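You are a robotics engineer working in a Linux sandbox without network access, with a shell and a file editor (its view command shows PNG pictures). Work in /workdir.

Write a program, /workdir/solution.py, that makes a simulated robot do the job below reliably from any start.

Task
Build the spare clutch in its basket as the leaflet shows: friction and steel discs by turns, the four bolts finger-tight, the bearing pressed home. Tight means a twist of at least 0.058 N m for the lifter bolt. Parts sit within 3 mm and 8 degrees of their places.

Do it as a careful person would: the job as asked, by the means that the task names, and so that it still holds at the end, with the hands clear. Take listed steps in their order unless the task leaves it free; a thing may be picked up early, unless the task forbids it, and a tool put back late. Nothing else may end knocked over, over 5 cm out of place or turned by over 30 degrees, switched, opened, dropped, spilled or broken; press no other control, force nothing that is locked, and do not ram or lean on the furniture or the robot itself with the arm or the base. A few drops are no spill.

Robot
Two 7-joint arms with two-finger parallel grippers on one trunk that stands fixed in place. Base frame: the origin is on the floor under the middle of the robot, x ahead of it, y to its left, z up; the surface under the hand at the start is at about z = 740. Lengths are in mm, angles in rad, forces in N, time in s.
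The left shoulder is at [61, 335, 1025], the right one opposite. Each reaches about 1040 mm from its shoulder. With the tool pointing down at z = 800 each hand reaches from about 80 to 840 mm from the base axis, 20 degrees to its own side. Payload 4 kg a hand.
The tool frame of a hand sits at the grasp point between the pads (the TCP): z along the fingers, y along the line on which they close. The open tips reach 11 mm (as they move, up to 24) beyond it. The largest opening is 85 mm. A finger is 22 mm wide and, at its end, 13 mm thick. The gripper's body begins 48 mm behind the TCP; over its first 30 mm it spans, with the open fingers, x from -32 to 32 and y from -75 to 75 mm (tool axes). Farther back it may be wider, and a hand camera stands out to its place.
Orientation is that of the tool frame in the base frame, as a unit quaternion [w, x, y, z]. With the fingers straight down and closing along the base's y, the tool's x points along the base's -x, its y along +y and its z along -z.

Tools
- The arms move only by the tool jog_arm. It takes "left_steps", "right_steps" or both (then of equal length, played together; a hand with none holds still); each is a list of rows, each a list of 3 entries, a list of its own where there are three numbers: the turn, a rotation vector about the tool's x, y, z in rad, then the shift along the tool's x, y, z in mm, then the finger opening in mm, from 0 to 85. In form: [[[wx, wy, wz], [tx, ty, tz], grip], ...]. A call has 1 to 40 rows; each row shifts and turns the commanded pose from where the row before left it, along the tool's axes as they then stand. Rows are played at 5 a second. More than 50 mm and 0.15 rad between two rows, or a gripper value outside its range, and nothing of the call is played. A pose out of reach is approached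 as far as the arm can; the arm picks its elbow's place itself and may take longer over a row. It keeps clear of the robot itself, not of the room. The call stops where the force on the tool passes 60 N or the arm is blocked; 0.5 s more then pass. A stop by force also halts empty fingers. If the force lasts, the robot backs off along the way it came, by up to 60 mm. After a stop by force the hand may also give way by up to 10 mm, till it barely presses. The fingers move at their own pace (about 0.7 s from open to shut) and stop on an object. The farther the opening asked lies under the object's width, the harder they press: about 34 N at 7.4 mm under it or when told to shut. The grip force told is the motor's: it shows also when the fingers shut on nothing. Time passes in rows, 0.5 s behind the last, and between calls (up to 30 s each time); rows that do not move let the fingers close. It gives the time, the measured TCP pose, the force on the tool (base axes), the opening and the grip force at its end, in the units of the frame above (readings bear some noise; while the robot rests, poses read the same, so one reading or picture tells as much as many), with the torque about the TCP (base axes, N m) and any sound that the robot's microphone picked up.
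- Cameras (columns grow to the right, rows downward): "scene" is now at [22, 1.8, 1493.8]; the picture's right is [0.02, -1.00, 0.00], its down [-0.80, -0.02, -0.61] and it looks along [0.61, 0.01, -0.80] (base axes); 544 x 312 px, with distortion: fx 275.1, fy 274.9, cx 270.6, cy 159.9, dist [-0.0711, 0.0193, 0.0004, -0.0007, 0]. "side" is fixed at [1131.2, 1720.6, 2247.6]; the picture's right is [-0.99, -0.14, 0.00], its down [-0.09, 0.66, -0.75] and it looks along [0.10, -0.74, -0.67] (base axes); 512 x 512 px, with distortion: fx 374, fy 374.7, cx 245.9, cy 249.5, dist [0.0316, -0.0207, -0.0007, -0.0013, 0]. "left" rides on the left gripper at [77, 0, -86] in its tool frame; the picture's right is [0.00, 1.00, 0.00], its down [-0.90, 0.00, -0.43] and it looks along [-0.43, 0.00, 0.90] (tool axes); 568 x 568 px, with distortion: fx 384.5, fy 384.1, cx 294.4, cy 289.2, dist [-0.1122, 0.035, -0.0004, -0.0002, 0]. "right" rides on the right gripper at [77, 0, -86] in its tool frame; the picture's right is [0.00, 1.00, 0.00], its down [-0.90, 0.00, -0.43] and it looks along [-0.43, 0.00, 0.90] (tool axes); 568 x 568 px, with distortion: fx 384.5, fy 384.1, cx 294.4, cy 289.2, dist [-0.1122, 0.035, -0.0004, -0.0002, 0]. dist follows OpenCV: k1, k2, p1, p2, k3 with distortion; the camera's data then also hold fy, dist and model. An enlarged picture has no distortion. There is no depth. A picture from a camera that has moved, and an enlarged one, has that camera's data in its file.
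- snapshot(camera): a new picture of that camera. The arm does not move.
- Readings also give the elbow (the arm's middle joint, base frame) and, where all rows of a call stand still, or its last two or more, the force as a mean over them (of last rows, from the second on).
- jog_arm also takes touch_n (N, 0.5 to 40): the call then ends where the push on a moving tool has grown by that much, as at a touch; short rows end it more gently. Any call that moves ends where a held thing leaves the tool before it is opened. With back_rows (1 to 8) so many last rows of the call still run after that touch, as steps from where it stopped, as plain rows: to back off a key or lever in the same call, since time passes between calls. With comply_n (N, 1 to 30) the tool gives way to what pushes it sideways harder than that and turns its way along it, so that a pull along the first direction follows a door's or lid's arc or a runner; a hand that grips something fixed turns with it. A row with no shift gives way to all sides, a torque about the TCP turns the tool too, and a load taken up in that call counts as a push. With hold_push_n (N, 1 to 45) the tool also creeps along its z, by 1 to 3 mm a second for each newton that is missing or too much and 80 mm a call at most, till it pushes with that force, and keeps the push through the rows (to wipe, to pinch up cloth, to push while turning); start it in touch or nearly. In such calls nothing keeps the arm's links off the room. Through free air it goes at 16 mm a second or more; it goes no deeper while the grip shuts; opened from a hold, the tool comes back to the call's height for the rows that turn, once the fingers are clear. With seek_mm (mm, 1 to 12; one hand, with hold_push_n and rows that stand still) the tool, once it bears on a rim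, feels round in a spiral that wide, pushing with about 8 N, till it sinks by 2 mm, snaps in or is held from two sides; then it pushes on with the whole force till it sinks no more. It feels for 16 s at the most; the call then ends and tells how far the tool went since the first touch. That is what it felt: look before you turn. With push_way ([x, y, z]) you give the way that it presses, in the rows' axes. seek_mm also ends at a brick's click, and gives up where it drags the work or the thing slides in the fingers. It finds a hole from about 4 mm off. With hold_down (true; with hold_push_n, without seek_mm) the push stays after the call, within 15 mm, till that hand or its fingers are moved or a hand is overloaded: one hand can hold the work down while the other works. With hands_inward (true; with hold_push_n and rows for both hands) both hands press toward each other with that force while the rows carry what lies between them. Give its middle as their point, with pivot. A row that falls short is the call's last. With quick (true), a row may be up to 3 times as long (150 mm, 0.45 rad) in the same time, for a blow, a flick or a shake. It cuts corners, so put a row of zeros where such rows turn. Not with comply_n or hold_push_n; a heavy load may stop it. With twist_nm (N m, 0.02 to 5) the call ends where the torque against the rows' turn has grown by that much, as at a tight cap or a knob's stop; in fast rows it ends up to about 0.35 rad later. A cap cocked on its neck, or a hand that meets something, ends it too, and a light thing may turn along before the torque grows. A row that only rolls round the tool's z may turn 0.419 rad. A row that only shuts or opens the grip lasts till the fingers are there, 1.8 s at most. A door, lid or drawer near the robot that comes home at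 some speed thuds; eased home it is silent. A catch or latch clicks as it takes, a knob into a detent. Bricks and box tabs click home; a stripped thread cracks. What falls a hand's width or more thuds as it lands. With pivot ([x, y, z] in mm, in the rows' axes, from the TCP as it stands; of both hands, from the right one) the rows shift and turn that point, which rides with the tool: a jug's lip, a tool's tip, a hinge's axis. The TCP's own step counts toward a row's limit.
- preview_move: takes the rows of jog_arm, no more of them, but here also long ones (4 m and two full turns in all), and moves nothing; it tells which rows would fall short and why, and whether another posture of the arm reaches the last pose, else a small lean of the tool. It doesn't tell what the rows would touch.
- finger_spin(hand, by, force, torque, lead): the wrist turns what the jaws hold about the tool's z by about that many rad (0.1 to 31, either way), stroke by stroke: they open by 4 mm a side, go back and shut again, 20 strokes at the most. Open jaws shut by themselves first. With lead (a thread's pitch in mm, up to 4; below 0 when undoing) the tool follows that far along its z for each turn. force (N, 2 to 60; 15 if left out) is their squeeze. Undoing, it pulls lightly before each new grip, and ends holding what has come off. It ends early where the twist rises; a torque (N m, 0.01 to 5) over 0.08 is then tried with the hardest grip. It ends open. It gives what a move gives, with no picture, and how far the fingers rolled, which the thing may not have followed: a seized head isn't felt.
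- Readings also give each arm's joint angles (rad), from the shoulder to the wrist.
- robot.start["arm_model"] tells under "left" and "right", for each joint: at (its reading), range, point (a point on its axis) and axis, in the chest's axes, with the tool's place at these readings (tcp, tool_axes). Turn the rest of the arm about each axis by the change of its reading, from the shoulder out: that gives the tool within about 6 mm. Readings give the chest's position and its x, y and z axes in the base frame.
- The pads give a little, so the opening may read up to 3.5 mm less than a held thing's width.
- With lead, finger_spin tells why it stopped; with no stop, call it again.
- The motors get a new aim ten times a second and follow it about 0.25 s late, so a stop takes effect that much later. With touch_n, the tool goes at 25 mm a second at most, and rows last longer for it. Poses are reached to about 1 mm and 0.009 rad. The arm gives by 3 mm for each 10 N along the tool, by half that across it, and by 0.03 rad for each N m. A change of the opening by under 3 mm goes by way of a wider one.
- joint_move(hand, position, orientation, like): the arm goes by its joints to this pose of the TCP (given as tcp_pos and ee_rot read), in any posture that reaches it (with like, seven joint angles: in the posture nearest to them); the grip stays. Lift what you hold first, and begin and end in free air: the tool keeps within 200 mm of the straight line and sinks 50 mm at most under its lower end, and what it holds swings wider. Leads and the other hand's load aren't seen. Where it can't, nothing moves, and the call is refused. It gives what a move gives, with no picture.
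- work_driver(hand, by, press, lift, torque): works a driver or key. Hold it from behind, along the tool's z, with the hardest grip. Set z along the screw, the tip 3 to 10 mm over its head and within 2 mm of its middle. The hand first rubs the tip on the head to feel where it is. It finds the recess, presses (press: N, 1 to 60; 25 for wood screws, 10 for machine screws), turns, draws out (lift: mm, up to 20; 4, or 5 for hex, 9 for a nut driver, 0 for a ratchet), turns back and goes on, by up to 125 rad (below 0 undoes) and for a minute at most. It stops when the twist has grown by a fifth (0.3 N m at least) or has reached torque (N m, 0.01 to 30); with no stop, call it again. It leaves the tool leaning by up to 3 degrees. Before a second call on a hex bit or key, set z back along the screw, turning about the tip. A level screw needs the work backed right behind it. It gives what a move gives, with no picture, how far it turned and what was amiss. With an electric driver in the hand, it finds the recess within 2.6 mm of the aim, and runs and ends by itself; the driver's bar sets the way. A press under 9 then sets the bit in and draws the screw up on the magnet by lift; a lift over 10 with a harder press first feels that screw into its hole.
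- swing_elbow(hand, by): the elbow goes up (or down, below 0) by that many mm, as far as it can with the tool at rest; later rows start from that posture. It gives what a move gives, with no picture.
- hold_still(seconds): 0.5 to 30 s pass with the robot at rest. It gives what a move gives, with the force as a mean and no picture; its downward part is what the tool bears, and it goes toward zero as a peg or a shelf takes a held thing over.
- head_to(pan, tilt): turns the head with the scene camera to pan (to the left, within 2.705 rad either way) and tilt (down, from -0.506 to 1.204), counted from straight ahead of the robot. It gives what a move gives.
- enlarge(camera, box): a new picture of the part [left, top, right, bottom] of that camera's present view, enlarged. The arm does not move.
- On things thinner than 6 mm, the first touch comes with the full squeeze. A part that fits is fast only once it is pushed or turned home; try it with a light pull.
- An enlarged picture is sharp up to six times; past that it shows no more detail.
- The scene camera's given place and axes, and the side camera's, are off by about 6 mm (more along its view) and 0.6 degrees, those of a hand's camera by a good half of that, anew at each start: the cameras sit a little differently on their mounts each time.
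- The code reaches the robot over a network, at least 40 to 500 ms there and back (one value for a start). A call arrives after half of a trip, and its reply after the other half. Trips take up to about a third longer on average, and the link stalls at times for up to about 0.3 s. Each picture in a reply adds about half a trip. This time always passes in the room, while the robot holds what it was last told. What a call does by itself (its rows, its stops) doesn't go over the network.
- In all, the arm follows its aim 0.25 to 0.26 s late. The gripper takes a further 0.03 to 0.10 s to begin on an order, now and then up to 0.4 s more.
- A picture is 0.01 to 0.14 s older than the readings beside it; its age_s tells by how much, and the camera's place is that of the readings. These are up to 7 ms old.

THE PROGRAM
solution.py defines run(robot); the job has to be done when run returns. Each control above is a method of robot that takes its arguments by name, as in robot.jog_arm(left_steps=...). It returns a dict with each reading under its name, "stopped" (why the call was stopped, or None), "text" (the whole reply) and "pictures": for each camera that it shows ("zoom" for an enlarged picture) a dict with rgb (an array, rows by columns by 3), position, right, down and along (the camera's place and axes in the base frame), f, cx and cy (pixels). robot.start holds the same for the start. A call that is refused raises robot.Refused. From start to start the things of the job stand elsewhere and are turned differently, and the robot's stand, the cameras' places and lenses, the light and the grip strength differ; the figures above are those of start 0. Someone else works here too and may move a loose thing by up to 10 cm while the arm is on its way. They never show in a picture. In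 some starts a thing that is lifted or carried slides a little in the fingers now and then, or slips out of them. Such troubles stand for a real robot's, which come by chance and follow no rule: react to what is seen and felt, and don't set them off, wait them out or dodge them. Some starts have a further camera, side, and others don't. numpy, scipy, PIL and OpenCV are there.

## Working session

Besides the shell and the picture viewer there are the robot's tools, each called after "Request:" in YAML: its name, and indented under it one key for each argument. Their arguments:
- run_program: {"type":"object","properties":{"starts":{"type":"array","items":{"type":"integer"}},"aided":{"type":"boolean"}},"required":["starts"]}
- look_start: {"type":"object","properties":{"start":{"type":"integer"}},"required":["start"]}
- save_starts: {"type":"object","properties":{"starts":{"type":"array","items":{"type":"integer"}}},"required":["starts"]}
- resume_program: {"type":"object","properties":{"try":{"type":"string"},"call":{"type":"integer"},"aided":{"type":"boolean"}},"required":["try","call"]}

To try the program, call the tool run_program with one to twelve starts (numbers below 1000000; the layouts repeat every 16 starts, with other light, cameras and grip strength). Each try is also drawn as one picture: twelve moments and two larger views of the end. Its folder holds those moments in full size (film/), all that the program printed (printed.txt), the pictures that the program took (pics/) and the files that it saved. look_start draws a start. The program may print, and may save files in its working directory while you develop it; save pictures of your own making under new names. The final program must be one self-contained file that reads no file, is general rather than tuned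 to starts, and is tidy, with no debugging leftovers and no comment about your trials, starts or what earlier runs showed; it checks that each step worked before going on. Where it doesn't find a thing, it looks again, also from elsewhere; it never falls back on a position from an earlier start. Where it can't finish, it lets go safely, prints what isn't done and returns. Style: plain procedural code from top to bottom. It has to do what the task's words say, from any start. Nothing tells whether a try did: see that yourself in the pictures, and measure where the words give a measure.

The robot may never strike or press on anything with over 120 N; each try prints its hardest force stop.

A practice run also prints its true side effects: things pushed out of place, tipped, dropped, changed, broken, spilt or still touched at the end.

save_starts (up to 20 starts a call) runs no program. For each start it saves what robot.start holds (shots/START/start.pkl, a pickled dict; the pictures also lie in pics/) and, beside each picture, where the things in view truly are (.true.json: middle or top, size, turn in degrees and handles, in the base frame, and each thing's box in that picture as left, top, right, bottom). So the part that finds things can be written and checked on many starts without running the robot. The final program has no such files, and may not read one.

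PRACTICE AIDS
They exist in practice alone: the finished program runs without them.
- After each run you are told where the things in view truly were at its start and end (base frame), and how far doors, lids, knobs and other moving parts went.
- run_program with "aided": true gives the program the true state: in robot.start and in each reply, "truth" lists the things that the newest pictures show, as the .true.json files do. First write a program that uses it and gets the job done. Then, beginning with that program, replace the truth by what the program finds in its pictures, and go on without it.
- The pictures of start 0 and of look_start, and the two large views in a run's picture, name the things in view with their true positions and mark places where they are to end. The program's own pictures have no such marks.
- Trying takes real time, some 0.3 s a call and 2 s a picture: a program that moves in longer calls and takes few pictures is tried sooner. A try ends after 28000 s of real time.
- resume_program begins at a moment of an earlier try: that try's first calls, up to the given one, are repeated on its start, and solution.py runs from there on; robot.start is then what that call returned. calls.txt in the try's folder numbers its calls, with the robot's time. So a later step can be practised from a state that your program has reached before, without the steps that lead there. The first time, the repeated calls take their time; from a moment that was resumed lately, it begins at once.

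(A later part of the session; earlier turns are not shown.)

```bash
cd /workdir && cat src/30_vision* src/40_arm*
```

```text
# ---------------------------------------------------------------- pictures

def view_of(picture, hand=None):
    """A picture without distortion, with its camera's pose as the robot tells it."""
    rgb = picture['rgb']
    lens = np.array([[picture['f'], 0, picture['cx']], [0, picture.get('fy', picture['f']), picture['cy']], [0, 0, 1]])
    if 'dist' in picture:
        rgb = cv2.undistort(rgb, lens, np.array(picture['dist']))
    camera = shift(*picture['position'])
    camera[:3, :3] = Rotation.from_matrix(np.c_[picture['right'], picture['down'], picture['along']]).as_matrix()
    image = cv2.GaussianBlur(rgb.astype(np.float32), (0, 0), 0.9) + 25
    return dict(image=image, lens=lens, told=camera, hand=hand, clear=np.ones(rgb.shape[:2], np.float32))


def camera_of(view):
    return view['told'] @ state['mount'].get(view['hand'], np.eye(4))


def pixels(view, points):
    """Where points of the camera's frame lie in the picture."""
    spots = points @ view['lens'].T
    return spots[..., :2] / np.maximum(spots[..., 2:], 1)


def sample(image, spots):
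    spots = np.atleast_3d(spots).astype(np.float32)
    return cv2.remap(image, spots[..., 0], spots[..., 1], cv2.INTER_LINEAR, borderMode=cv2.BORDER_CONSTANT)


def outline_in(view, shape, in_camera):
    """The part's edges that this view shows: points, pixels, unit normals and pixels per mm."""
    points, along = edges_seen(shape, inverse(in_camera)[:3, 3])
    spots = pixels(view, moved(in_camera, points))
    along = pixels(view, moved(in_camera, points + 0.1 * along)) - spots
    normals = np.c_[-along[:, 1], along[:, 0]] / (np.hypot(*along.T)[:, None] + 1e-9)
    shown = sample(view['clear'], spots[None])[0] > 0.99
    return points[shown], spots[shown], normals[shown], view['lens'][0, 0] / max(in_camera[2, 3], 50)


def nearest_edges(view, spots, normals, reach):
    """Pixels from each spot to the likeliest edge along its normal, and how distinct that edge is."""
    steps = np.linspace(-1.5 * reach, 1.5 * reach, 2 * int(max(6, 1.5 * reach)) + 1)
    line = spots[:, None] + normals[:, None] * steps[:, None]
    across, sideways = normals[:, None], np.c_[normals[:, 1], -normals[:, 0]][:, None]
    slope = sum(sample(view['image'], line + k * sideways + across) - sample(view['image'], line + k * sideways - across)
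                for k in (-2, 0, 2)) / 3
    drift = sample(view['image'], line + sideways) - sample(view['image'], line - sideways)
    gain = (sample(view['clear'], line) > 0.99) / (sample(view['image'], line).mean((1, 2))[:, None] + 1)
    strength = gain * np.linalg.norm(slope, axis=2)
    clean = np.maximum(strength - gain * np.linalg.norm(drift, axis=2), 0)
    before, middle, after = strength[:, :-2], strength[:, 1:-1], strength[:, 2:]
    merit = np.sqrt(clean[:, 1:-1]) * np.exp(-0.7 * (steps[1:-1] / reach) ** 2) * ((middle > before) & (middle >= after))
    rows, best = np.arange(len(spots)), merit.argmax(1)
    before, middle, after = before[rows, best], middle[rows, best], after[rows, best]
    miss = steps[best + 1] + (steps[1] - steps[0]) * 0.5 * (after - before) / np.maximum(2 * middle - before - after, 1e-6)
    clean = clean[rows, best + 1] * (merit[rows, best] > 0)
    return miss, clean ** 2 / (clean ** 2 + 0.04 ** 2)


def fit_edges(shape, views, in_camera, spread, reaches, start=0):
    """Adjusts the unknowns of in_camera(unknowns, view) until the part's edges lie on those of the views.

    Returns them and, for each view, the share of the edges that it bears out.  Blur makes a part look a
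    little larger or smaller than it is, so its apparent size is one more unknown.
    """
    def pose_in(view, unknowns):
        pose = in_camera(unknowns[:-1] * spread, view)
        return placed(pose, pose[:3, 3] * (1 + unknowns[-1] * 0.15 / shape['radius']))

    unknowns, count = np.r_[start / spread, 0], len(spread) + 1
    for reach in reaches:
        rows = []
        for view in views:
            points, spots, normals, scale = outline_in(view, shape, pose_in(view, unknowns))
            if len(points) < 12:
                return unknowns[:-1] * spread, np.zeros(len(views))
            miss, weight = nearest_edges(view, spots, normals, max(reach * scale, 2.0))
            slopes = [((pixels(view, moved(pose_in(view, unknowns + nudge), points)) - spots) * normals).sum(1)
                      for nudge in 1e-3 * np.eye(count)]
            rows.append(np.c_[np.transpose(slopes) * 1e3 / scale, miss / scale, weight,
                              np.full(len(miss), max(reach / 2.5, 0.8 / scale))])
        slopes, (miss, weight, tolerance) = np.vstack(rows)[:, :count], np.vstack(rows)[:, count:].T
        step = np.zeros(count)
        for widen in (2, 1, 1, 1):
            trust = weight / (1 + ((miss - slopes @ step) / (widen * tolerance)) ** 2) ** 2 / (8 * tolerance ** 2)
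            step = np.linalg.solve(slopes.T * trust @ slopes + np.eye(count), slopes.T * trust @ miss - unknowns)
        unknowns += step
    support = [row[:, -2] * np.exp(-0.25 * ((row[:, -3] - row[:, :count] @ step) / row[:, -1]) ** 2) for row in rows]
    return unknowns[:-1] * spread, np.array([share.mean() for share in support])


def tinted(image, tint, pitch):
    """How much each pixel looks like the tint: a hue, given as (warm or cold, greenness), or a small 'dark' spot."""
    warmth = image[..., 0] - image[..., 2]
    if tint == 'dark':
        light, half = image.max(2), int(14 / pitch)
        ends = np.rint(circle(half, half, half, 12)).astype(int).tolist()
        lines = [cv2.line(np.zeros((2 * half + 1,) * 2, np.uint8), a, b, 1) for a, b in zip(ends, ends[6:])]
        shade = np.min([cv2.morphologyEx(light, cv2.MORPH_BLACKHAT, line, borderType=cv2.BORDER_REPLICATE) for line in lines], 0)
        return np.clip((shade - 0.05) / 0.25, 0, 1) * np.exp(-(warmth / 0.4) ** 4)
    greenness = image[..., 1] - (image[..., 0] + image[..., 2]) / 2
    return np.clip((tint[0] * warmth - 0.2) / 0.2, 0, 1) * np.exp(-((greenness - tint[0] * tint[1] * warmth) / 0.09) ** 2)


def plan_of(view, corner, size, pitch, tint):
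    """The view laid on a level square from this corner: two layers of edge directions and one of the tint."""
    to_camera = inverse(camera_of(view))
    lay = view['lens'] @ np.c_[to_camera[:3, :2] * pitch, moved(to_camera, corner)]
    shrink = pitch * view['lens'][0, 0] / max((lay @ [size / 2, size / 2, 1])[2], 50)
    image = cv2.GaussianBlur(view['image'], (0, 0), 0.45 * shrink) if shrink > 1.5 else view['image']
    image, clear = (cv2.warpPerspective(layer, lay, (size, size), flags=cv2.INTER_LINEAR | cv2.WARP_INVERSE_MAP)
                    for layer in (np.log(image), view['clear']))
    clear = (cv2.erode(clear, np.ones((3, 3))) > 0.99).astype(np.float32)
    gx, gy = cv2.Scharr(image, -1, 1, 0) / 16, cv2.Scharr(image, -1, 0, 1) / 16
    energy = (gx * gx + gy * gy).sum(2) + 0.15 ** 2
    colour = tinted(image, tint, pitch) if tint else 0 * clear
    layers = np.dstack([(gx * gx - gy * gy).sum(2) / energy, 2 * (gx * gy).sum(2) / energy, colour])
    return cv2.GaussianBlur(layers * clear[..., None], (0, 0), 0.7)


def on_level(eye, points, centre):
    """Where the eye sees the points on the level plane through the centre, counted from there."""
    return (eye + (points - eye) * (centre[2] - eye[2]) / (points[:, 2:] - eye[2]) - centre)[:, :2]


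def sweep(part, views, poses, reach, pitch, colour=1.0):
    """Slides the part level from each of the poses, by up to reach, over the views; colour weighs its tint.

    Returns a square of scores for each pose, and the shift that belongs to each of its rows and columns.
    """
    shape, paint = part['shape'], part['paint']
    centre = np.mean([moved(pose, [0, 0, 0.6 * shape['height']]) for pose in poses], 0)
    steps, margin = int(reach / pitch), int((1.15 * shape['radius'] + 0.8 * shape['height'] + 4) / pitch)
    size, corner = fft.next_fast_len(2 * (steps + margin) + 1, True), centre - pitch * (steps + margin) * np.r_[1, 1, 0]
    plans = [fft.rfft2(plan_of(view, corner, size, pitch, part['tint']).transpose(2, 0, 1)) for view in views]
    eyes, scores = [camera_of(view)[:3, 3] for view in views], []
    for pose in poses:
        spectrum = 0
        for eye, plan in zip(eyes, plans):
            points, along = edges_roughly_seen(shape, (eye - pose[:3, 3]) @ pose[:3, :3])
            count, marks = len(points), moved(pose, np.vstack([points, paint, points + 0.1 * along]))
            spots = on_level(eye, marks, centre) / pitch + margin
            way = 2 * np.arctan2(*(spots[-count:] - spots[:count]).T[::-1])
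            cell = np.clip(np.rint(spots[:-count]).astype(int), 0, 2 * margin) @ [1, size]
            weights = np.r_[-np.cos(way) / count, -np.sin(way) / count, np.full(len(paint), colour / len(paint))]
            stencil = np.bincount(np.r_[cell[:count], cell[:count] + size ** 2, cell[count:] + 2 * size ** 2], weights,
                                  3 * size ** 2).astype(np.float32).reshape(3, size, size)
            spectrum = spectrum + (plan * fft.rfft2(stencil).conj()).sum(0)
        scores.append(fft.irfft2(spectrum, (size, size))[:2 * steps + 1, :2 * steps + 1] / len(views))
    return np.array(scores), (np.arange(2 * steps + 1) - steps) * pitch


def best_matches(part, views, poses, reach, pitch, colour=1.0):
    """Each of the poses slid to where it matches best, with its score, the best first."""
    scores, offsets = sweep(part, views, poses, reach, pitch, colour)
    matches = []
    for score, pose in zip(scores, poses):
        row, column = np.unravel_index(score.argmax(), score.shape)
        matches.append((score.max(), shift(offsets[column], offsets[row]) @ pose))
    return sorted(matches, key=lambda match: -match[0])


# ---------------------------------------------------------------- the arms

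DETOURS = (0, 0, 25), (0, 0, 60), (-70, 0, 30), (-70, 70, 60), (-70, -70, 60), (-150, 0, 60), (-130, 100, 110)


def call(control, **arguments):
    reply = getattr(state['robot'], control)(**arguments)
    state['now'].update(reply)
    return reply


def tool_pose(hand):
    pose = shift(*state['now'][hand + '_tcp_pos'] + state['bias'][hand])
    pose[:3, :3] = Rotation.from_quat(np.roll(state['now'][hand + '_ee_rot'], -1)).as_matrix()
    return pose


def opening_of(hand):
    return float(np.clip(state['now'][hand + '_grip_width'], 0, 85))


def angles_of(hand):
    return np.array(state['now'][hand + '_joint angles'])


def arm_at(hand, angles):
    """Tool poses, joint places and joint axes for rows of joint angles."""
    model = state['model'][hand]
    pose = np.tile(state['chest'], (len(angles), 1, 1))
    places, axes = [], []
    for axis, point, at, angle in zip(model['axis'], model['point'], model['at'], angles.T):
        axis = np.array(axis) / np.linalg.norm(axis)
        places.append(pose[:, :3, :3] @ point + pose[:, :3, 3])
        axes.append(pose[:, :3, :3] @ axis)
        joint = np.tile(np.eye(4), (len(angles), 1, 1))
        joint[:, :3, :3] = Rotation.from_rotvec(np.outer(angle - at, axis)).as_matrix()
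        joint[:, :3, 3] = point - joint[:, :3, :3] @ point
        pose = pose @ joint
    tool = shift(*model['tcp'])
    tool[:3, :3] = Rotation.from_matrix(np.transpose(model['tool_axes'])).as_matrix()
    return pose @ tool, np.stack(places, 1), np.stack(axes, 1)


def postures(hand, goals):
    """Joint angles, elbow straight up, for each tool pose, and the room left to the joints (-1 if out of reach)."""
    goals = np.reshape(goals, (-1, 4, 4))
    _, places, axes = arm_at(hand, np.zeros((1, 7)))
    outward = goals[:, :3, 3] - 310 * goals[:, :3, 2] - places[0, 0]
    angles = np.tile([0, 0.7, 0, 1.3, 0, 1.1, 0], (len(goals), 1))
    angles[:, 0] = np.sign(axes[0, 0, 2]) * np.arctan2(outward[:, 1], outward[:, 0])
    tools, _, axes = arm_at(hand, angles)
    offset = np.linalg.inv(tools) @ goals
    angles[:, 6] = np.sign(axes[0, 6] @ tools[0, :3, 2]) * np.arctan2(offset[:, 1, 0] - offset[:, 0, 1],
                                                                     offset[:, 0, 0] + offset[:, 1, 1])
    for _ in range(18):
        tools, places, axes = arm_at(hand, angles)
        error = np.c_[goals[:, :3, 3] - tools[:, :3, 3], 300 * rotation_vector(goals @ np.linalg.inv(tools))]
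        slopes = np.dstack([np.cross(axes, tools[:, None, :3, 3] - places), 300 * axes])
        slopes[:, 2] = 0
        step = np.linalg.solve(slopes @ slopes.transpose(0, 2, 1) + 100 * np.eye(7), slopes @ error[..., None])[..., 0]
        angles += step / np.maximum(1, np.abs(step).max(1, keepdims=True) / 0.4)
    angles = np.radians(wrapped(np.degrees(angles), 360))
    low, high = np.transpose(state['model'][hand]['range'])
    room = np.c_[angles - low, high - angles, angles[:, 3] - 0.35].min(1)
    return angles, np.where(np.linalg.norm(error, axis=1) < 1, room, -1)


def hand_balls(opening):
    """Balls (x, y, z, radius in the tool frame) that fill the hand; the big ones include a margin."""
    half, tip = opening / 2, tip_reach(opening)
    section = (2, 2), (6.5, 2), (11, 6), (2, 12), (6.5, 12), (11, 14), (2, 24), (11, 24)
    balls = [(x, side * (half + y), tip - z, 2) for side in (-1, 1) for x in (-9, -3, 3, 9) for y, z in section]
    balls += [(0, side * y, z, radius) for side in (-1, 1)
              for y, z, radius in ((half + 12, tip - 48, 20), (48, -52, 26), (45, -82, 28))]
    balls += [(-45, y, z, 28) for y in (-20, 20) for z in (-100, -122)] + [(85, 0, -95, 30), (0, 0, -85, 42)]
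    return np.array(balls + [(0, 0, z, radius) for z, radius in ((-135, 54), (-190, 54), (-250, 60), (-310, 60))])


def block(pose, x, y, top):
    """An obstacle: a box over these ranges of the pose's x and y, from its z = 0 up to top."""
    return inverse(pose @ shift(np.mean(x), np.mean(y))), np.array([np.ptp(x), np.ptp(y)]) / 2, 0, 0, top


def tube(pose, inner, outer, top):
    """An obstacle: a tube round the pose's z."""
    return inverse(pose), np.zeros(2), inner, outer, top


def gap_to(obstacle, points):
    into, half, inner, outer, top = obstacle
    points = moved(into, points)
    x, y = np.abs(points[..., 0]) - half[0], np.abs(points[..., 1]) - half[1]
    flat = np.hypot(np.maximum(x, 0), np.maximum(y, 0)) + np.minimum(np.maximum(x, y), 0)
    across = np.maximum(flat - outer, inner - flat if inner else -np.inf)
    along = np.maximum(points[..., 2] - top, -points[..., 2])
    return np.hypot(np.maximum(across, 0), np.maximum(along, 0)) + np.minimum(np.maximum(across, along), 0)


def clearances(tools, balls, obstacles):
    """For each tool pose, the gap (up to 15) between the balls that ride with it and each obstacle."""
    centres = balls[:, :3] @ tools[:, :3, :3].transpose(0, 2, 1) + tools[:, None, :3, 3]
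    middles = centres.mean(0)
    reaches = np.linalg.norm(centres - middles, axis=2).max(0) + balls[:, 3]
    gaps = np.full((len(tools), len(obstacles)), 15.0)
    for number, obstacle in enumerate(obstacles):
        near = gap_to(obstacle, middles) - reaches < 15
        if near.any():
            gaps[:, number] = (gap_to(obstacle, centres[:, near]) - balls[near, 3]).min(1, initial=15)
    return gaps


def lowest(tools, balls):
    """For each tool pose, the height of the lowest of its balls over the bench."""
    return (tools[..., 2, :3] @ balls[:, :3].T + tools[..., 2, 3:] - balls[:, 3]).min(-1) - state['bench'][2, 3]


def rest_of(hand):
    """Where the hand waits while the other one works: beside its own shoulder, well above the bench."""
    return shift(330, 360 if hand == 'left' else -320, state['bench'][2, 3] + 230)


def surroundings(hand):
    """The wall beside the bench, the partition and the leaflet behind it, the other hand and the robot's trunk."""
    bench, other = state['bench'], HANDS[hand == 'left']
    return [block(bench, (-900, 900), (-900, -568), 1500), block(bench, (450, 900), (-900, 900), 700),
            block(bench @ LEAFLET, (0, 150), (-215, 215), 305), tube(lifted(rest_of(other), -50), 0, 120, 600),
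            block(shift(), (-300, 40), (-200, 200), 1150)]


def obstacles(hand, but=None):
    """All that a hand must not touch: the surroundings, the bench with its racks and bolt block, and the parts."""
    bench = state['bench']
    fixed = [block(lifted(bench, -100), (-900, 900), (-900, 900), 100), block(bench, (-70, 70), (-75, 75), 6),
             block(bench, (-77, 77), (-402, -368), 17.6)]
    fixed += [tube(bench @ shift(x, y), 0, 6, 11) for x in (-59, 59) for y in (-64, 64)]
    for x, y, half in ((-20, 250, 130), (150, 175, 204)):
        for side in (-1, 1):
            fixed += [block(bench @ shift(x + side * 31, y), (-4, 4), (-half, half), 12),
                      block(bench @ shift(x, y + side * (half - 4)), (-35, 35), (-4, 4), 12)]
    return surroundings(hand) + fixed + [tube(thing['pose'] @ shift(x, y, bottom), inner, outer, top - bottom)
                                         for thing in state['things'] + state['built'] if thing is not but
                                         for x, y, inner, outer, bottom, top in thing['part']['tubes']]


def clutch_top():
    """The height of what is built, over the bench."""
    tops = [thing['pose'][2, 3] + thing['part']['shape']['height'] for thing in state['built']]
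    return max(tops) - state['bench'][2, 3]


def work_layer():
    """The layer of loose parts on the bench, and the clutch that stands out of it."""
    bench = state['bench']
    return [block(lifted(bench, -100), (-900, 900), (-900, 900), 142),
            tube(bench, 0, 66, 60), tube(bench, 0, 38, clutch_top())]


def airspace(hand):
    """What a hand keeps out of on its way."""
    return surroundings(hand) + work_layer()


def lifted(pose, height):
    return shift(z=height) @ pose


def jog(hand, goal=None, opening=None, pace=30, **guards):
    """Moves the tool on a straight line, by pace in a row, or works the fingers.  Returns why it was stopped, if so."""
    start = state['aim'][hand]
    goal = start if goal is None else goal
    if opening is not None:
        state['grip'][hand] = float(opening)
    way, turning = goal[:3, 3] - start[:3, 3], rotation_vector(inverse(start) @ goal)
    count = int(np.clip(np.ceil(max(np.linalg.norm(way) / pace, np.linalg.norm(turning) / 0.06)), 1, 40))
    frames = [(start @ screw([0, 0, 0, *turning * k / count]))[:3, :3] for k in range(count)]
    rows = [[(turning / count).tolist(), (way / count @ frame).tolist(), state['grip'][hand]] for frame in frames]
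    stopped = call('jog_arm', **{hand + '_steps': rows}, **guards)['stopped']
    astray = np.linalg.norm(tool_pose(hand)[:3, 3] - goal[:3, 3]) > 5
    state['aim'][hand] = tool_pose(hand) if stopped or astray else goal
    return stopped


def bear_down(hand, force, rows, **options):
    """Lets the tool creep straight down until it pushes with this force, for so many rows."""
    still = [[0, 0, 0], [0, 0, 0], state['grip'][hand]]
    call('jog_arm', **{hand + '_steps': [still] * rows}, hold_push_n=force,
         push_way=(-tool_pose(hand)[2, :3]).tolist(), **options)
    state['aim'][hand] = tool_pose(hand)


def swing(hand, goal, angles, halvings=0):
    """Moves the tool to the goal by the joints, which end near these angles; if refused, in halves.

    Tells whether it got there.
    """
    quaternion = np.roll(Rotation.from_matrix(goal[:3, :3]).as_quat(), 1)
    try:
        stopped = call('joint_move', hand=hand, position=(goal[:3, 3] - state['bias'][hand]).tolist(),
                       orientation=quaternion.tolist(), like=angles.tolist())['stopped']
    except state['robot'].Refused:
        halfway = (angles_of(hand) + angles) / 2
        return (halvings > 0 and swing(hand, arm_at(hand, halfway[None])[0][0], halfway, halvings - 1)
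                and swing(hand, goal, angles, halvings - 1))
    state['aim'][hand] = tool_pose(hand) if stopped else goal
    if stopped:
        raise Trouble(f'the {hand} arm was stopped on its way ({stopped})')
    return True


def settle(hand, goal):
    """Brings the tool through free air to a goal near by."""
    if not swing(hand, goal, angles_of(hand)):
        jog(hand, goal, pace=4, touch_n=8)


def rise(hand, height):
    """Takes the tool straight up.  After a push this needs more than one go, as the arm first gives the push up."""
    goal = lifted(state['aim'][hand], height)
    for _ in range(3):
        stopped = jog(hand, goal, pace=10)
        if stopped:
            raise Trouble(f'the {hand} hand was stopped as it rose ({stopped})')
        if state['aim'][hand] is goal:
            break


def load_balls(hand):
    """The hand's balls, with rings of them round what it holds."""
    balls = hand_balls(opening_of(hand))
    if hand in state['held']:
        rim = moved(state['held'][hand]['in hand'], hull_of(state['held'][hand]['part']))
        balls = np.vstack([balls, np.c_[rim, np.full(len(rim), 3)]])
    return balls


def hull_of(part, margin=0):
    return ring([part['shape']['radius'] + margin], [0, part['shape']['height']], 12)


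def route_is_clear(hand, stops, balls):
    """Whether hand and elbow keep in the airspace on the way through these postures, as well as they do at its ends."""
    path = np.vstack([np.linspace(start, end, 20) for start, end in zip(stops, stops[1:])])
    tools, places, _ = arm_at(hand, path)
    elbows, around = np.array([shift(*place) for place in places[:, 3]]), airspace(hand)
    gaps = np.c_[clearances(tools, balls, around), clearances(elbows, np.array([[0, 0, 0, 60]]), around)]
    return (gaps > np.minimum(gaps[[0, -1]].min(0) - 2, 5)).all()


def above_all(pose, balls):
    """The pose raised, if need be, until the balls clear the loose parts and the clutch."""
    tools = np.array([lifted(pose, height) for height in range(0, 160, 4)])
    return tools[np.argmax(clearances(tools, balls, work_layer()).min(1) > 10)]


def travel(hand, goal):
    """Takes the tool up out of the parts, and across by a clear route to the goal, or to just above it."""
    if state['active'] != hand:
        park(state['active'])
        state['active'] = hand
    balls = load_balls(hand)
    start, end = above_all(state['aim'][hand], balls), above_all(goal, balls)
    if not np.allclose(start, state['aim'][hand]):
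        rise(hand, start[2, 3] - state['aim'][hand][2, 3])
    if np.allclose(start, end):
        return
    middle = placed(start, (start[:3, 3] + end[:3, 3]) / 2), placed(end, (start[:3, 3] + end[:3, 3]) / 2)
    poses = np.array([end] + [shift(*away) @ pose for pose in (start, *middle, end) for away in DETOURS])
    lengths = np.r_[0, np.tile(np.linalg.norm(DETOURS, axis=1), 4)]
    angles, room = postures(hand, poses)
    vias = 1 + np.flatnonzero(room[1:] > 0.05)
    routes = [[0]] + [[via, 0] for via in vias]
    routes += [[one, other, 0] for one in vias for other in vias if one <= len(poses) // 2 < other]
    tries = 3 * (room[0] > 0.01)
    for route in sorted(routes, key=lambda route: lengths[route].sum() + 30 * len(route)):
        if tries and route_is_clear(hand, [angles_of(hand), *angles[route]], balls):
            if all(swing(hand, poses[stop], angles[stop], 3) for stop in route):
                return
            tries -= 1
    state['barred'][hand].append(goal)
    raise NoWay(f'there is no clear way for the {hand} arm')


def barred(hand, goals):
    """For each tool pose, how many times the hand has failed to get to one like it."""
    return sum((np.linalg.norm(goals[:, :3, 3] - pose[:3, 3], axis=1) < 90)
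               & (np.linalg.norm(goals[:, :3, :3] - pose[:3, :3], axis=(1, 2)) < 0.6) for pose in state['barred'][hand])


def travel_to_best(hand, goals, costs):
    """Travels to the cheapest of the goals that the arm can get to.  Returns its number."""
    for _ in range(5 * np.isfinite(costs.min())):
        best = np.argmin(costs + 100 * barred(hand, np.array(goals)))
        try:
            travel(hand, goals[best])
            return best
        except NoWay as trouble:
            print(f'Going elsewhere: {trouble}.')
    raise NoWay(f'the {hand} hand cannot be brought there')


def park(hand):
    state['active'] = hand
    spots = [rest_of(hand) @ shift(0, y) @ turn('z', yaw) @ DOWN for y in (0, -20, 20) for yaw in range(0, 360, 30)]
    travel_to_best(hand, spots, efforts(hand, spots, load_balls(hand), airspace(hand)))


def efforts(hand, goals, balls, around, headroom=0):
    """What each tool pose costs in joint travel, stretch and nearness to what is around; inf where it cannot be had.

    With headroom, the arm has to reach that far above the pose as well.
    """
    goals, costs = np.array(goals), np.full(len(goals), np.inf)
    left = np.flatnonzero(lowest(goals, balls) > -1.2)
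    if len(left):
        gaps = clearances(goals[left], balls, around)
        left, gaps = left[gaps.min(1) > -1.2], gaps[gaps.min(1) > -1.2]
    if len(left):
        angles, room = postures(hand, [goals[left], lifted(goals[left], headroom)][:1 + (headroom > 0)])
        angles, room = angles[:len(left)], room.reshape(-1, len(left)).min(0)
        cost = 3 * np.abs(angles - angles_of(hand)).max(1) + 30 * np.maximum(0.3 - room, 0)
        nearness = 2 * np.maximum(2 - gaps, 0) ** 2 + 0.5 * np.maximum(5 - gaps, 0)
        costs[left] = np.where(room > 0.1, cost + nearness.max(1) + 0.1 * nearness.sum(1), np.inf)
    return costs
```

```bash
cd /workdir && cat src/50_look* src/55_find*
```

```text
# ---------------------------------------------------------------- looking

TABLE = 740
EYE = shift(77, 0, -86) @ turn('y', -25.46) @ turn('z', 90)
ROUND_TOUR = (260, 12), (260, 35), (340, 12), (260, 35), (240, 25), (195, 25), (300, 25), (280, 35), (210, 15)


def picture_of(hand, point, radius):
    """An enlarged view of a ball from the hand's camera, with the fingers masked out."""
    tool, whole = tool_pose(hand), state['whole'][hand]
    x, y, depth = moved(inverse(tool @ EYE @ state['mount'].get(hand, np.eye(4))), point)
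    squeeze = 1 + whole['dist'][0] * min((x * x + y * y) / depth ** 2, 1)
    size = np.array(whole['rgb'].shape[1::-1])
    half = np.clip(radius * whole['f'] / depth, size[0] / 12, size.min() / 2)
    middle = np.clip(np.array([x, y]) / depth * squeeze * whole['f'] + [whole['cx'], whole['cy']], half, size - half)
    reply = call('enlarge', camera=hand, box=[int(edge) for edge in (*(middle - half), *(middle + half))])
    view = view_of(reply['pictures']['zoom'], hand)
    view.update(told=shift(*state['bias'][hand]) @ view['told'], tool=tool_pose(hand), opening=opening_of(hand))
    mask_fingers(view)
    return view


def box(pose, xs, ys, zs):
    return moved(pose, [(x, y, z) for x in xs for y in ys for z in zs])


def hide(view, corners):
    """Masks the solid with these corners out of the view."""
    corners = moved(inverse(camera_of(view)), corners)
    points = np.linspace(corners[:, None], corners[None], 12).reshape(-1, 3)
    spots = np.rint(pixels(view, points[points[:, 2] > 20])).astype(np.int32)
    if len(spots):
        cv2.fillConvexPoly(view['clear'], cv2.convexHull(spots), 0)


def mask_fingers(view):
    half, tip, grow = view['opening'] / 2, tip_reach(view['opening']), 0.8 if view['hand'] in state['mount'] else 8
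    for side in (-1, 1):
        for wide, inner, outer, low, high in ((11, 0, 7.5, 0, -38), (11, 5, 13.5, -6, -38), (20, -2, 45, -38, -80)):
            hide(view, box(view['tool'], (-wide - grow, wide + grow),
                           (side * (half + inner - grow), side * (half + outer + grow)), (tip + low + grow, tip + high)))


def viewpoint(point, distance, yaw, tilt):
    """The tool pose that has the point at this distance in the part of its picture that the fingers leave free."""
    tool = turn('z', yaw) @ DOWN @ turn('y', tilt)
    return placed(tool, point - moved(tool @ EYE @ turn('x', 13), [0, 0, distance]))


def look(hand, point, radius, distance, unlike=(), slant=12):
    """Takes the hand's camera to where it sees the point at about this slant, and not as the views in unlike do."""
    poses = [viewpoint(point, distance, yaw, tilt) for yaw in range(0, 360, 15) for tilt in range(-40, 51, 10)]
    sights = np.array([(pose @ EYE)[:3, 3] - point for pose in poses]) / distance
    cost = efforts(hand, poses, hand_balls(opening_of(hand)) + [0, 0, 0, 12], airspace(hand))
    cost += 0.4 * np.abs(np.degrees(np.arccos(sights[:, 2])) - slant) + [0.1 * (180 - lean(pose)) for pose in poses]
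    for view in unlike:
        sight = camera_of(view)[:3, 3] - point
        cost += 30 * np.exp(-((sights - sight / np.linalg.norm(sight)) ** 2).sum(1) / 0.3 ** 2)
        cost += [6 * pose[:3, 0] @ view['tool'][:3, 0] for pose in poses]
    travel_to_best(hand, poses, cost)
    return picture_of(hand, point, radius)


def locate_basket():
    """Finds the basket roughly in the first pictures or, failing that, in more from the head."""
    pictures, matches = state['whole'], []
    for pan, tilt in ((0, 0.75), (0.4, 0.95), (-0.4, 0.95), (0, 1.15), (0, 0.92)):
        for view in map(view_of, pictures.values()):
            matches += [best_matches(BASKET, [view], [shift(x, y, TABLE) @ turn('z', yaw) for yaw in (-12, 0, 12)], 75, 3)[0]
                        for x in range(300, 800, 140) for y in range(-280, 281, 140)]
        score, pose = max(matches, key=lambda match: match[0])
        if score > 1:
            break
        call('head_to', pan=pan, tilt=tilt)
        pictures = call('snapshot', camera='scene')['pictures']
    if score < 0.75:
        raise Trouble('the basket is not to be seen')
    state.update(bench=pose, built=[dict(part=BASKET, pose=pose)], last=pose[:3, 3])
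    return state['built'][0]


def solve_mount(hand, views):
    """Finds how the hand's camera sits on its mount, and where the basket is, from views of it from all sides."""
    guess, spread = state['bench'], np.array([5, 5, 7, 0.01, 0.01, 0.01, 20, 20, 10, 0.1])
    starts = [guess @ shift(z=z) @ turn('z', yaw) for z in (-12, -6, 0, 6, 12) for yaw in range(-8, 9, 4)]
    seen = [inverse(view['told']) @ best_matches(BASKET, [view], starts, 35, 1.5)[0][1] for view in views]
    marks = ring([90], [6], 4)

    def bench_at(unknowns):
        return guess @ screw([*unknowns[6:9], 0, 0, unknowns[9]])

    def in_camera(unknowns, view):
        return inverse(view['told'] @ screw(unknowns)) @ bench_at(unknowns)

    def misses(unknowns):
        return np.r_[unknowns, np.ravel([pixels(view, moved(in_camera(unknowns * spread, view), marks))
                                         - pixels(view, moved(pose, marks)) for view, pose in zip(views, seen)]) / 4]

    rough = spread * least_squares(misses, np.zeros(10), loss='soft_l1').x
    unknowns, support = fit_edges(BASKET['shape'], views, in_camera, spread, (4, 4, 3, 2, 1.5, 1, 0.7, 0.5, 0.5), rough)
    return screw(unknowns), bench_at(unknowns), np.sort(support)[1]


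def calibrate(hand):
    """Looks at the basket from several sides to learn how the hand's camera sits.

    The first hand to do so fixes the bench frame; the other one's readings are brought into line with it.
    """
    views = []
    for distance, slant in ROUND_TOUR:
        views.append(look(hand, moved(state['bench'], [0, 0, 15]), 115, distance, views, slant))
        if len(views) >= 6:
            mount, bench, support = solve_mount(hand, views[-6:])
            if support > 0.42:
                break
    else:
        raise Trouble(f'the {hand} camera does not make out the basket')
    if state['mount']:
        state['bias'][hand] = state['bench'][:3, 3] - bench[:3, 3]
        state['aim'][hand] = shift(*state['bias'][hand]) @ state['aim'][hand]
        bench = state['bench'] @ turn('z', heading(inverse(state['bench']) @ bench) / 2)
    state['bench'] = state['built'][0]['pose'] = bench
    state['mount'][hand] = mount


# ---------------------------------------------------------------- finding parts

FREE = 5, 5, 4, 0.12, 0.12, 0.2
UPRIGHT = 5, 5, 0.5, 0.003, 0.003, 0.2
REGIONS = {'left': ((-125, 245), (-40, 470)), 'right': ((-125, 400), (-560, -40))}


def middle_of(part, pose):
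    return moved(pose, [0, 0, part['shape']['height'] / 2])


def refine(part, pose, views, spread, first=2.5):
    """The pose adjusted, within about this spread, to the edges in the views, and how well they bear it out.

    The last view decides where the part is: one taken from another posture of the arm may be a little off.
    """
    pivot, order = shift(z=part['shape']['height'] / 2), [id(view) for view in views]

    def adjusted(move):
        return about(pose @ pivot, move[:6]) @ inverse(pivot)

    def in_camera(move, view):
        return shift(*move[6 + 2 * order.index(id(view)):][:2]) @ inverse(camera_of(view)) @ adjusted(move)

    spread = np.r_[spread, [0.4] * (2 * len(views) - 2)]
    move, support = fit_edges(part['shape'], views, in_camera, spread, np.geomspace(first, 0.35, 7))
    return adjusted(move), support.min()


def likeness(part, pose, view):
    """How much of the part's tint shows where it should."""
    if part['tint'] is None:
        return 1.0
    middle, margin = middle_of(part, pose), int(part['shape']['radius']) + 35
    plan = plan_of(view, middle - [margin, margin, 0], 2 * margin + 1, 1, part['tint'])
    spots = on_level(camera_of(view)[:3, 3], moved(pose, part['paint']), middle)
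    return sample(plan, spots[None] + margin)[..., 2].mean()


def shows(part, pose, view):
    """Whether the colour there speaks for the part; a grey one has to cover the friction disc under it."""
    if part is STEEL or part is CENTRE:
        return likeness(FRICTION, lifted(pose, 9 * (part is CENTRE)), view) < 0.4
    return part is BOLT or likeness(part, pose, view) > 0.3


def best_turn(part, pose, views, spread, count=5):
    """The best fit from this pose and from some turns of it about the part's axis."""
    count = count if part['period'] > 15 else 1
    turns = [turn('z', wrapped(k * part['period'] / count, part['period'])) for k in range(count)]
    return best_of(refine(part, pose @ yaw, views, spread) for yaw in turns)


def best_of(fits):
    return max(fits, key=lambda fit: fit[1], default=(None, 0))


def closer(part, views, poses, reach, tries, flat=UPRIGHT):
    """The part's pose, from one of these within reach, and how well the views bear it out.

    Of each way to lie, so many matches are tried; flat is the spread for those that do not lean.
    """
    def fitted(pose, count=1):
        pose, support = best_turn(part, pose, views, flat if lean(pose) < 1 else FREE, count)
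        return pose, support - 0.05 * (lean(pose) > 1)

    pitch, ways = np.clip(part['shape']['radius'] / 30, 0.6, 1.5), {}
    for _, pose in best_matches(part, views, poses, reach, pitch, 0.2 if part is BOLT else 1):
        ways.setdefault((round(lean(pose)), round(pose[2, 3]) * (lean(pose) < 1)), []).append(pose)
    best = best_of(fitted(pose) for (slope, _), poses in ways.items() for pose in poses[:tries if slope else 1])
    return fitted(best[0], 5) if tries > 1 else best


def lies_at(part, point):
    """The poses in which the part may lie at this point of the table; a bolt in its block stands 6 mm higher."""
    x, y, _ = moved(inverse(state['bench']), point)
    level = state['bench'][2, 3] + 6 * (part is BOLT and abs(x) < 77 and abs(y + 385) < 13)
    return [shift(*point[:2], level) @ lie for lie in part['lies']]


def glimpses(part, views, poses, reach):
    """Scores and points at which the views show something like the part in one of the poses, the likeliest first."""
    pitch = np.clip(part['shape']['radius'] / 12, 1.5, 2.5)
    scores, offsets = sweep(part, views, poses, reach, pitch)
    scores, across = scores.max(0), 2 * int(part['shape']['radius'] / pitch) + 1
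    peaks = scores == cv2.dilate(scores, np.ones((across, across)))
    best, middle = np.argwhere(peaks)[np.argsort(-scores[peaks])][:8], middle_of(part, poses[0])
    return [(scores[row, column], middle + [offsets[column], offsets[row], 0]) for row, column in best]


def hunt(part, views, point, reach, top):
    """The part's pose within reach of the point, however it has landed and with its middle up to top over the bench."""
    def tumbles_at(spot, heights):
        poses = [shift(*spot + [0, 0, height]) @ tumble for height in heights for tumble in part['tumbles']]
        return [pose for pose in poses if moved(pose, core)[:, 2].min() > state['bench'][2, 3] - 3]

    core, found, spots = hull_of(part, -4), [], []
    for height in np.arange(part['shape']['height'] / 2 - 6 * (part['shape']['radius'] < 10), top, 6):
        poses = tumbles_at(np.r_[point[:2], state['bench'][2, 3]], [height])
        found += glimpses(part, views, poses, reach)[:3] if poses else []
    for _, spot in sorted(found, key=lambda glimpse: -glimpse[0]):
        if len(spots) < 4 and all(np.linalg.norm(spot - other) > 10 for other in spots):
            spots.append(spot)
    fits = [closer(part, views, tumbles_at(spot, (-2, 2)), 8, 2, FREE) for spot in spots]
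    return best_of(fit for fit in fits if all(shows(part, fit[0], view) for view in views))


def crowded(part, middle, others):
    """Whether a part there would be off the table, or where the basket or one of the others is."""
    x, y, _ = moved(inverse(state['bench']), middle)
    if not (-130 < x < 445 and -565 < y < 480) or np.hypot(x, y) < 66 or np.hypot(abs(x) - 59, abs(y) - 64) < 9:
        return True
    for other in others:
        away, (inner, outer) = np.hypot(*(middle - middle_of(other['part'], other['pose']))[:2]), span(other['part'])
        if inner - part['shape']['radius'] < away < outer + 4:
            return True
    return False


def span(part):
    """The inner and outer radius of the part's body."""
    return part['tubes'][0][2:4]


def notice(view, point, reach):
    """Brings the lists of loose things and of doubtful ones up to date with what the view shows round the point."""
    def free(thing):
        return not crowded(thing['part'], middle_of(thing['part'], thing['pose']), things)

    hide(view, box(state['bench'] @ LEAFLET, (0, 5), (-215, 215), (0, 305)))
    table, rest = shift(*point[:2], state['bench'][2, 3]), dict(view, clear=view['clear'].copy())
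    things, hints = [], [hint for hint in state['hints'] if not in_sight(hint, view, point, reach)]
    for part in PARTS:
        few = [table @ lie for lie in part['lies'][::len(part['lies']) // 8 + 1]]
        for score, spot in glimpses(part, [rest], few, reach):
            if score > part['glimpse'] and not crowded(part, spot, things):
                pose, support = closer(part, [rest], lies_at(part, spot), 14, 1)
                thing = dict(part=part, pose=pose, views=[view], merit=support + 0.3 * likeness(part, pose, rest))
                if support > 0.5 and thing['merit'] > (0.72 if part['tint'] else 0.85) and free(thing):
                    things.append(thing)
                elif thing['merit'] > (0.5 if part['tint'] else 0.62):
                    hints.append(thing)
        for thing in state['things']:
            if thing['part'] is part and free(thing) and not in_sight(thing, view, point, reach):
                things.append(thing)
        for thing in things:
            if thing['part'] is part and not span(part)[0]:
                hide(rest, moved(thing['pose'], ring([span(part)[1] + 1], [0, part['tubes'][0][5]], 12)))
    state.update(things=things, hints=list(filter(free, hints)))


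def in_sight(thing, view, point, reach):
    rim = moved(inverse(camera_of(view)) @ thing['pose'], hull_of(thing['part'], 4))
    clear = sample(view['clear'], pixels(view, rim)[None])
    return clear.min() > 0.99 and np.abs(thing['pose'][:2, 3] - point[:2]).max() < reach - 15


def hand_for(point):
    """The hand on the point's side of the basket; near the middle, the one that is at work."""
    side = moved(inverse(state['bench']), point)[1]
    return state['active'] if abs(side) < 100 else HANDS[int(side < 0)]


def survey(point, distance, slant=12):
    """Looks at the table round the point and notes what lies there.  Returns the view, if one could be had."""
    try:
        view = look(hand_for(point), point, 0.41 * distance, distance, slant=slant)
    except Trouble as trouble:
        print(f'A place was not seen: {trouble}.')
        return None
    notice(view, point, distance / 2)
    return view


def tiles(hand, pitch):
    """Points about this far apart all over the hand's side of the table, but for what is behind the leaflet."""
    xs, ys = (np.linspace(low, high, 2 * round((high - low) / pitch) + 1)[1::2] for low, high in REGIONS[hand])
    return [moved(state['bench'], [x, y, 10]) for y in ys for x in xs if x < 245 or y < -150]


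def examine(part, spot):
    """The part that lies at about this spot on the table, by two close views; None if they do not show it."""
    radius = part['shape']['radius']
    view = survey(spot, 215 + 3 * radius)
    seen = [(np.hypot(*(middle_of(part, thing['pose']) - spot)[:2]), thing) for thing in state['things'] + state['hints']
            if thing['part'] is part and thing['views'][0] is view]
    if not seen or min(away for away, _ in seen) > radius + 20:
        return None
    thing = min(seen, key=lambda pair: pair[0])[1]
    spot = middle_of(part, thing['pose'])
    forget(thing)
    try:
        views = [view, look(view['hand'], spot, radius + 40, 190 + 2 * radius, [view], 22)]
    except Trouble as trouble:
        print(f'A second view was not to be had: {trouble}.')
        views = [view]
    pose, support = closer(part, views, lies_at(part, spot), 14, 3)
    if support < 0.5 and len(views) > 1:
        pose, support = best_of([(pose, support), hunt(part, views, spot, 12 + radius / 2, 20 + radius / 2)])
    if support < 0.42 or not shows(part, pose, views[-1]):
        return None
    state['things'].append(dict(part=part, pose=pose, views=views, merit=support + 0.3))
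    return state['things'][-1]


def astray_on_clutch(part):
    """The part as it lies on the clutch or close beside it, by two views; None if they do not show it."""
    point, radius, views = moved(state['bench'], [0, 0, 50]), part['shape']['radius'], []
    for _ in range(2):
        views.append(look(state['active'], point, 85 + 1.1 * radius, 215 + 2 * radius, views, 17))
        for thing in state['built']:
            if thing['part'] is part and not span(part)[0]:
                hide(views[-1], moved(thing['pose'], hull_of(part)))
    pose, support = hunt(part, views, point, 75 + 0.7 * radius, clutch_top() + 15 + part['shape']['height'] / 2)
    return dict(part=part, pose=pose, views=views) if support > 0.4 else None


def search(part, tried, distance, slant, pitch):
    """Looks where such a part was seen last, then round that place, then all over the table from this distance."""
    def likeliest(things, patience):
        ranked = [(sum(apart(thing['pose'], pose) < 10 for pose in tried),
                   apart(thing['pose'], state['bench']) - 500 * thing['merit'], number)
                  for number, thing in enumerate(things) if thing['part'] is part]
        return things[min(ranked)[2]] if ranked and min(ranked)[0] < patience else None

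    points = [point for hand in HANDS for point in tiles(hand, pitch)]
    while True:
        known = likeliest(state['things'], 5)
        lead = known or likeliest(state['hints'], 2)
        if lead:
            forget(lead)
            tried.append(lead['pose'])
            state['last'] = middle_of(part, lead['pose'])
            thing = examine(part, state['last'])
            if thing:
                return thing
            if known:
                survey(state['last'], 380, 20)
        elif points:
            points.sort(key=lambda point: (hand_for(point) != state['active'], np.linalg.norm(point - state['last'])))
            survey(points.pop(0), distance, slant)
        else:
            return None


def find(part, tried):
    """A loose part of this kind, seen just now.  The places that are looked into go on the list of those tried."""
    for distance, slant, pitch in (380, 12, 230), (290, 28, 170), (230, 20, 130):
        thing = search(part, tried, distance, slant, pitch) or astray_on_clutch(part)
        if thing:
            return thing
    raise Trouble(f'no {part["name"]} is to be seen')


def forget(thing):
    for kind in ('things', 'hints'):
        state[kind] = [other for other in state[kind] if other is not thing]
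```

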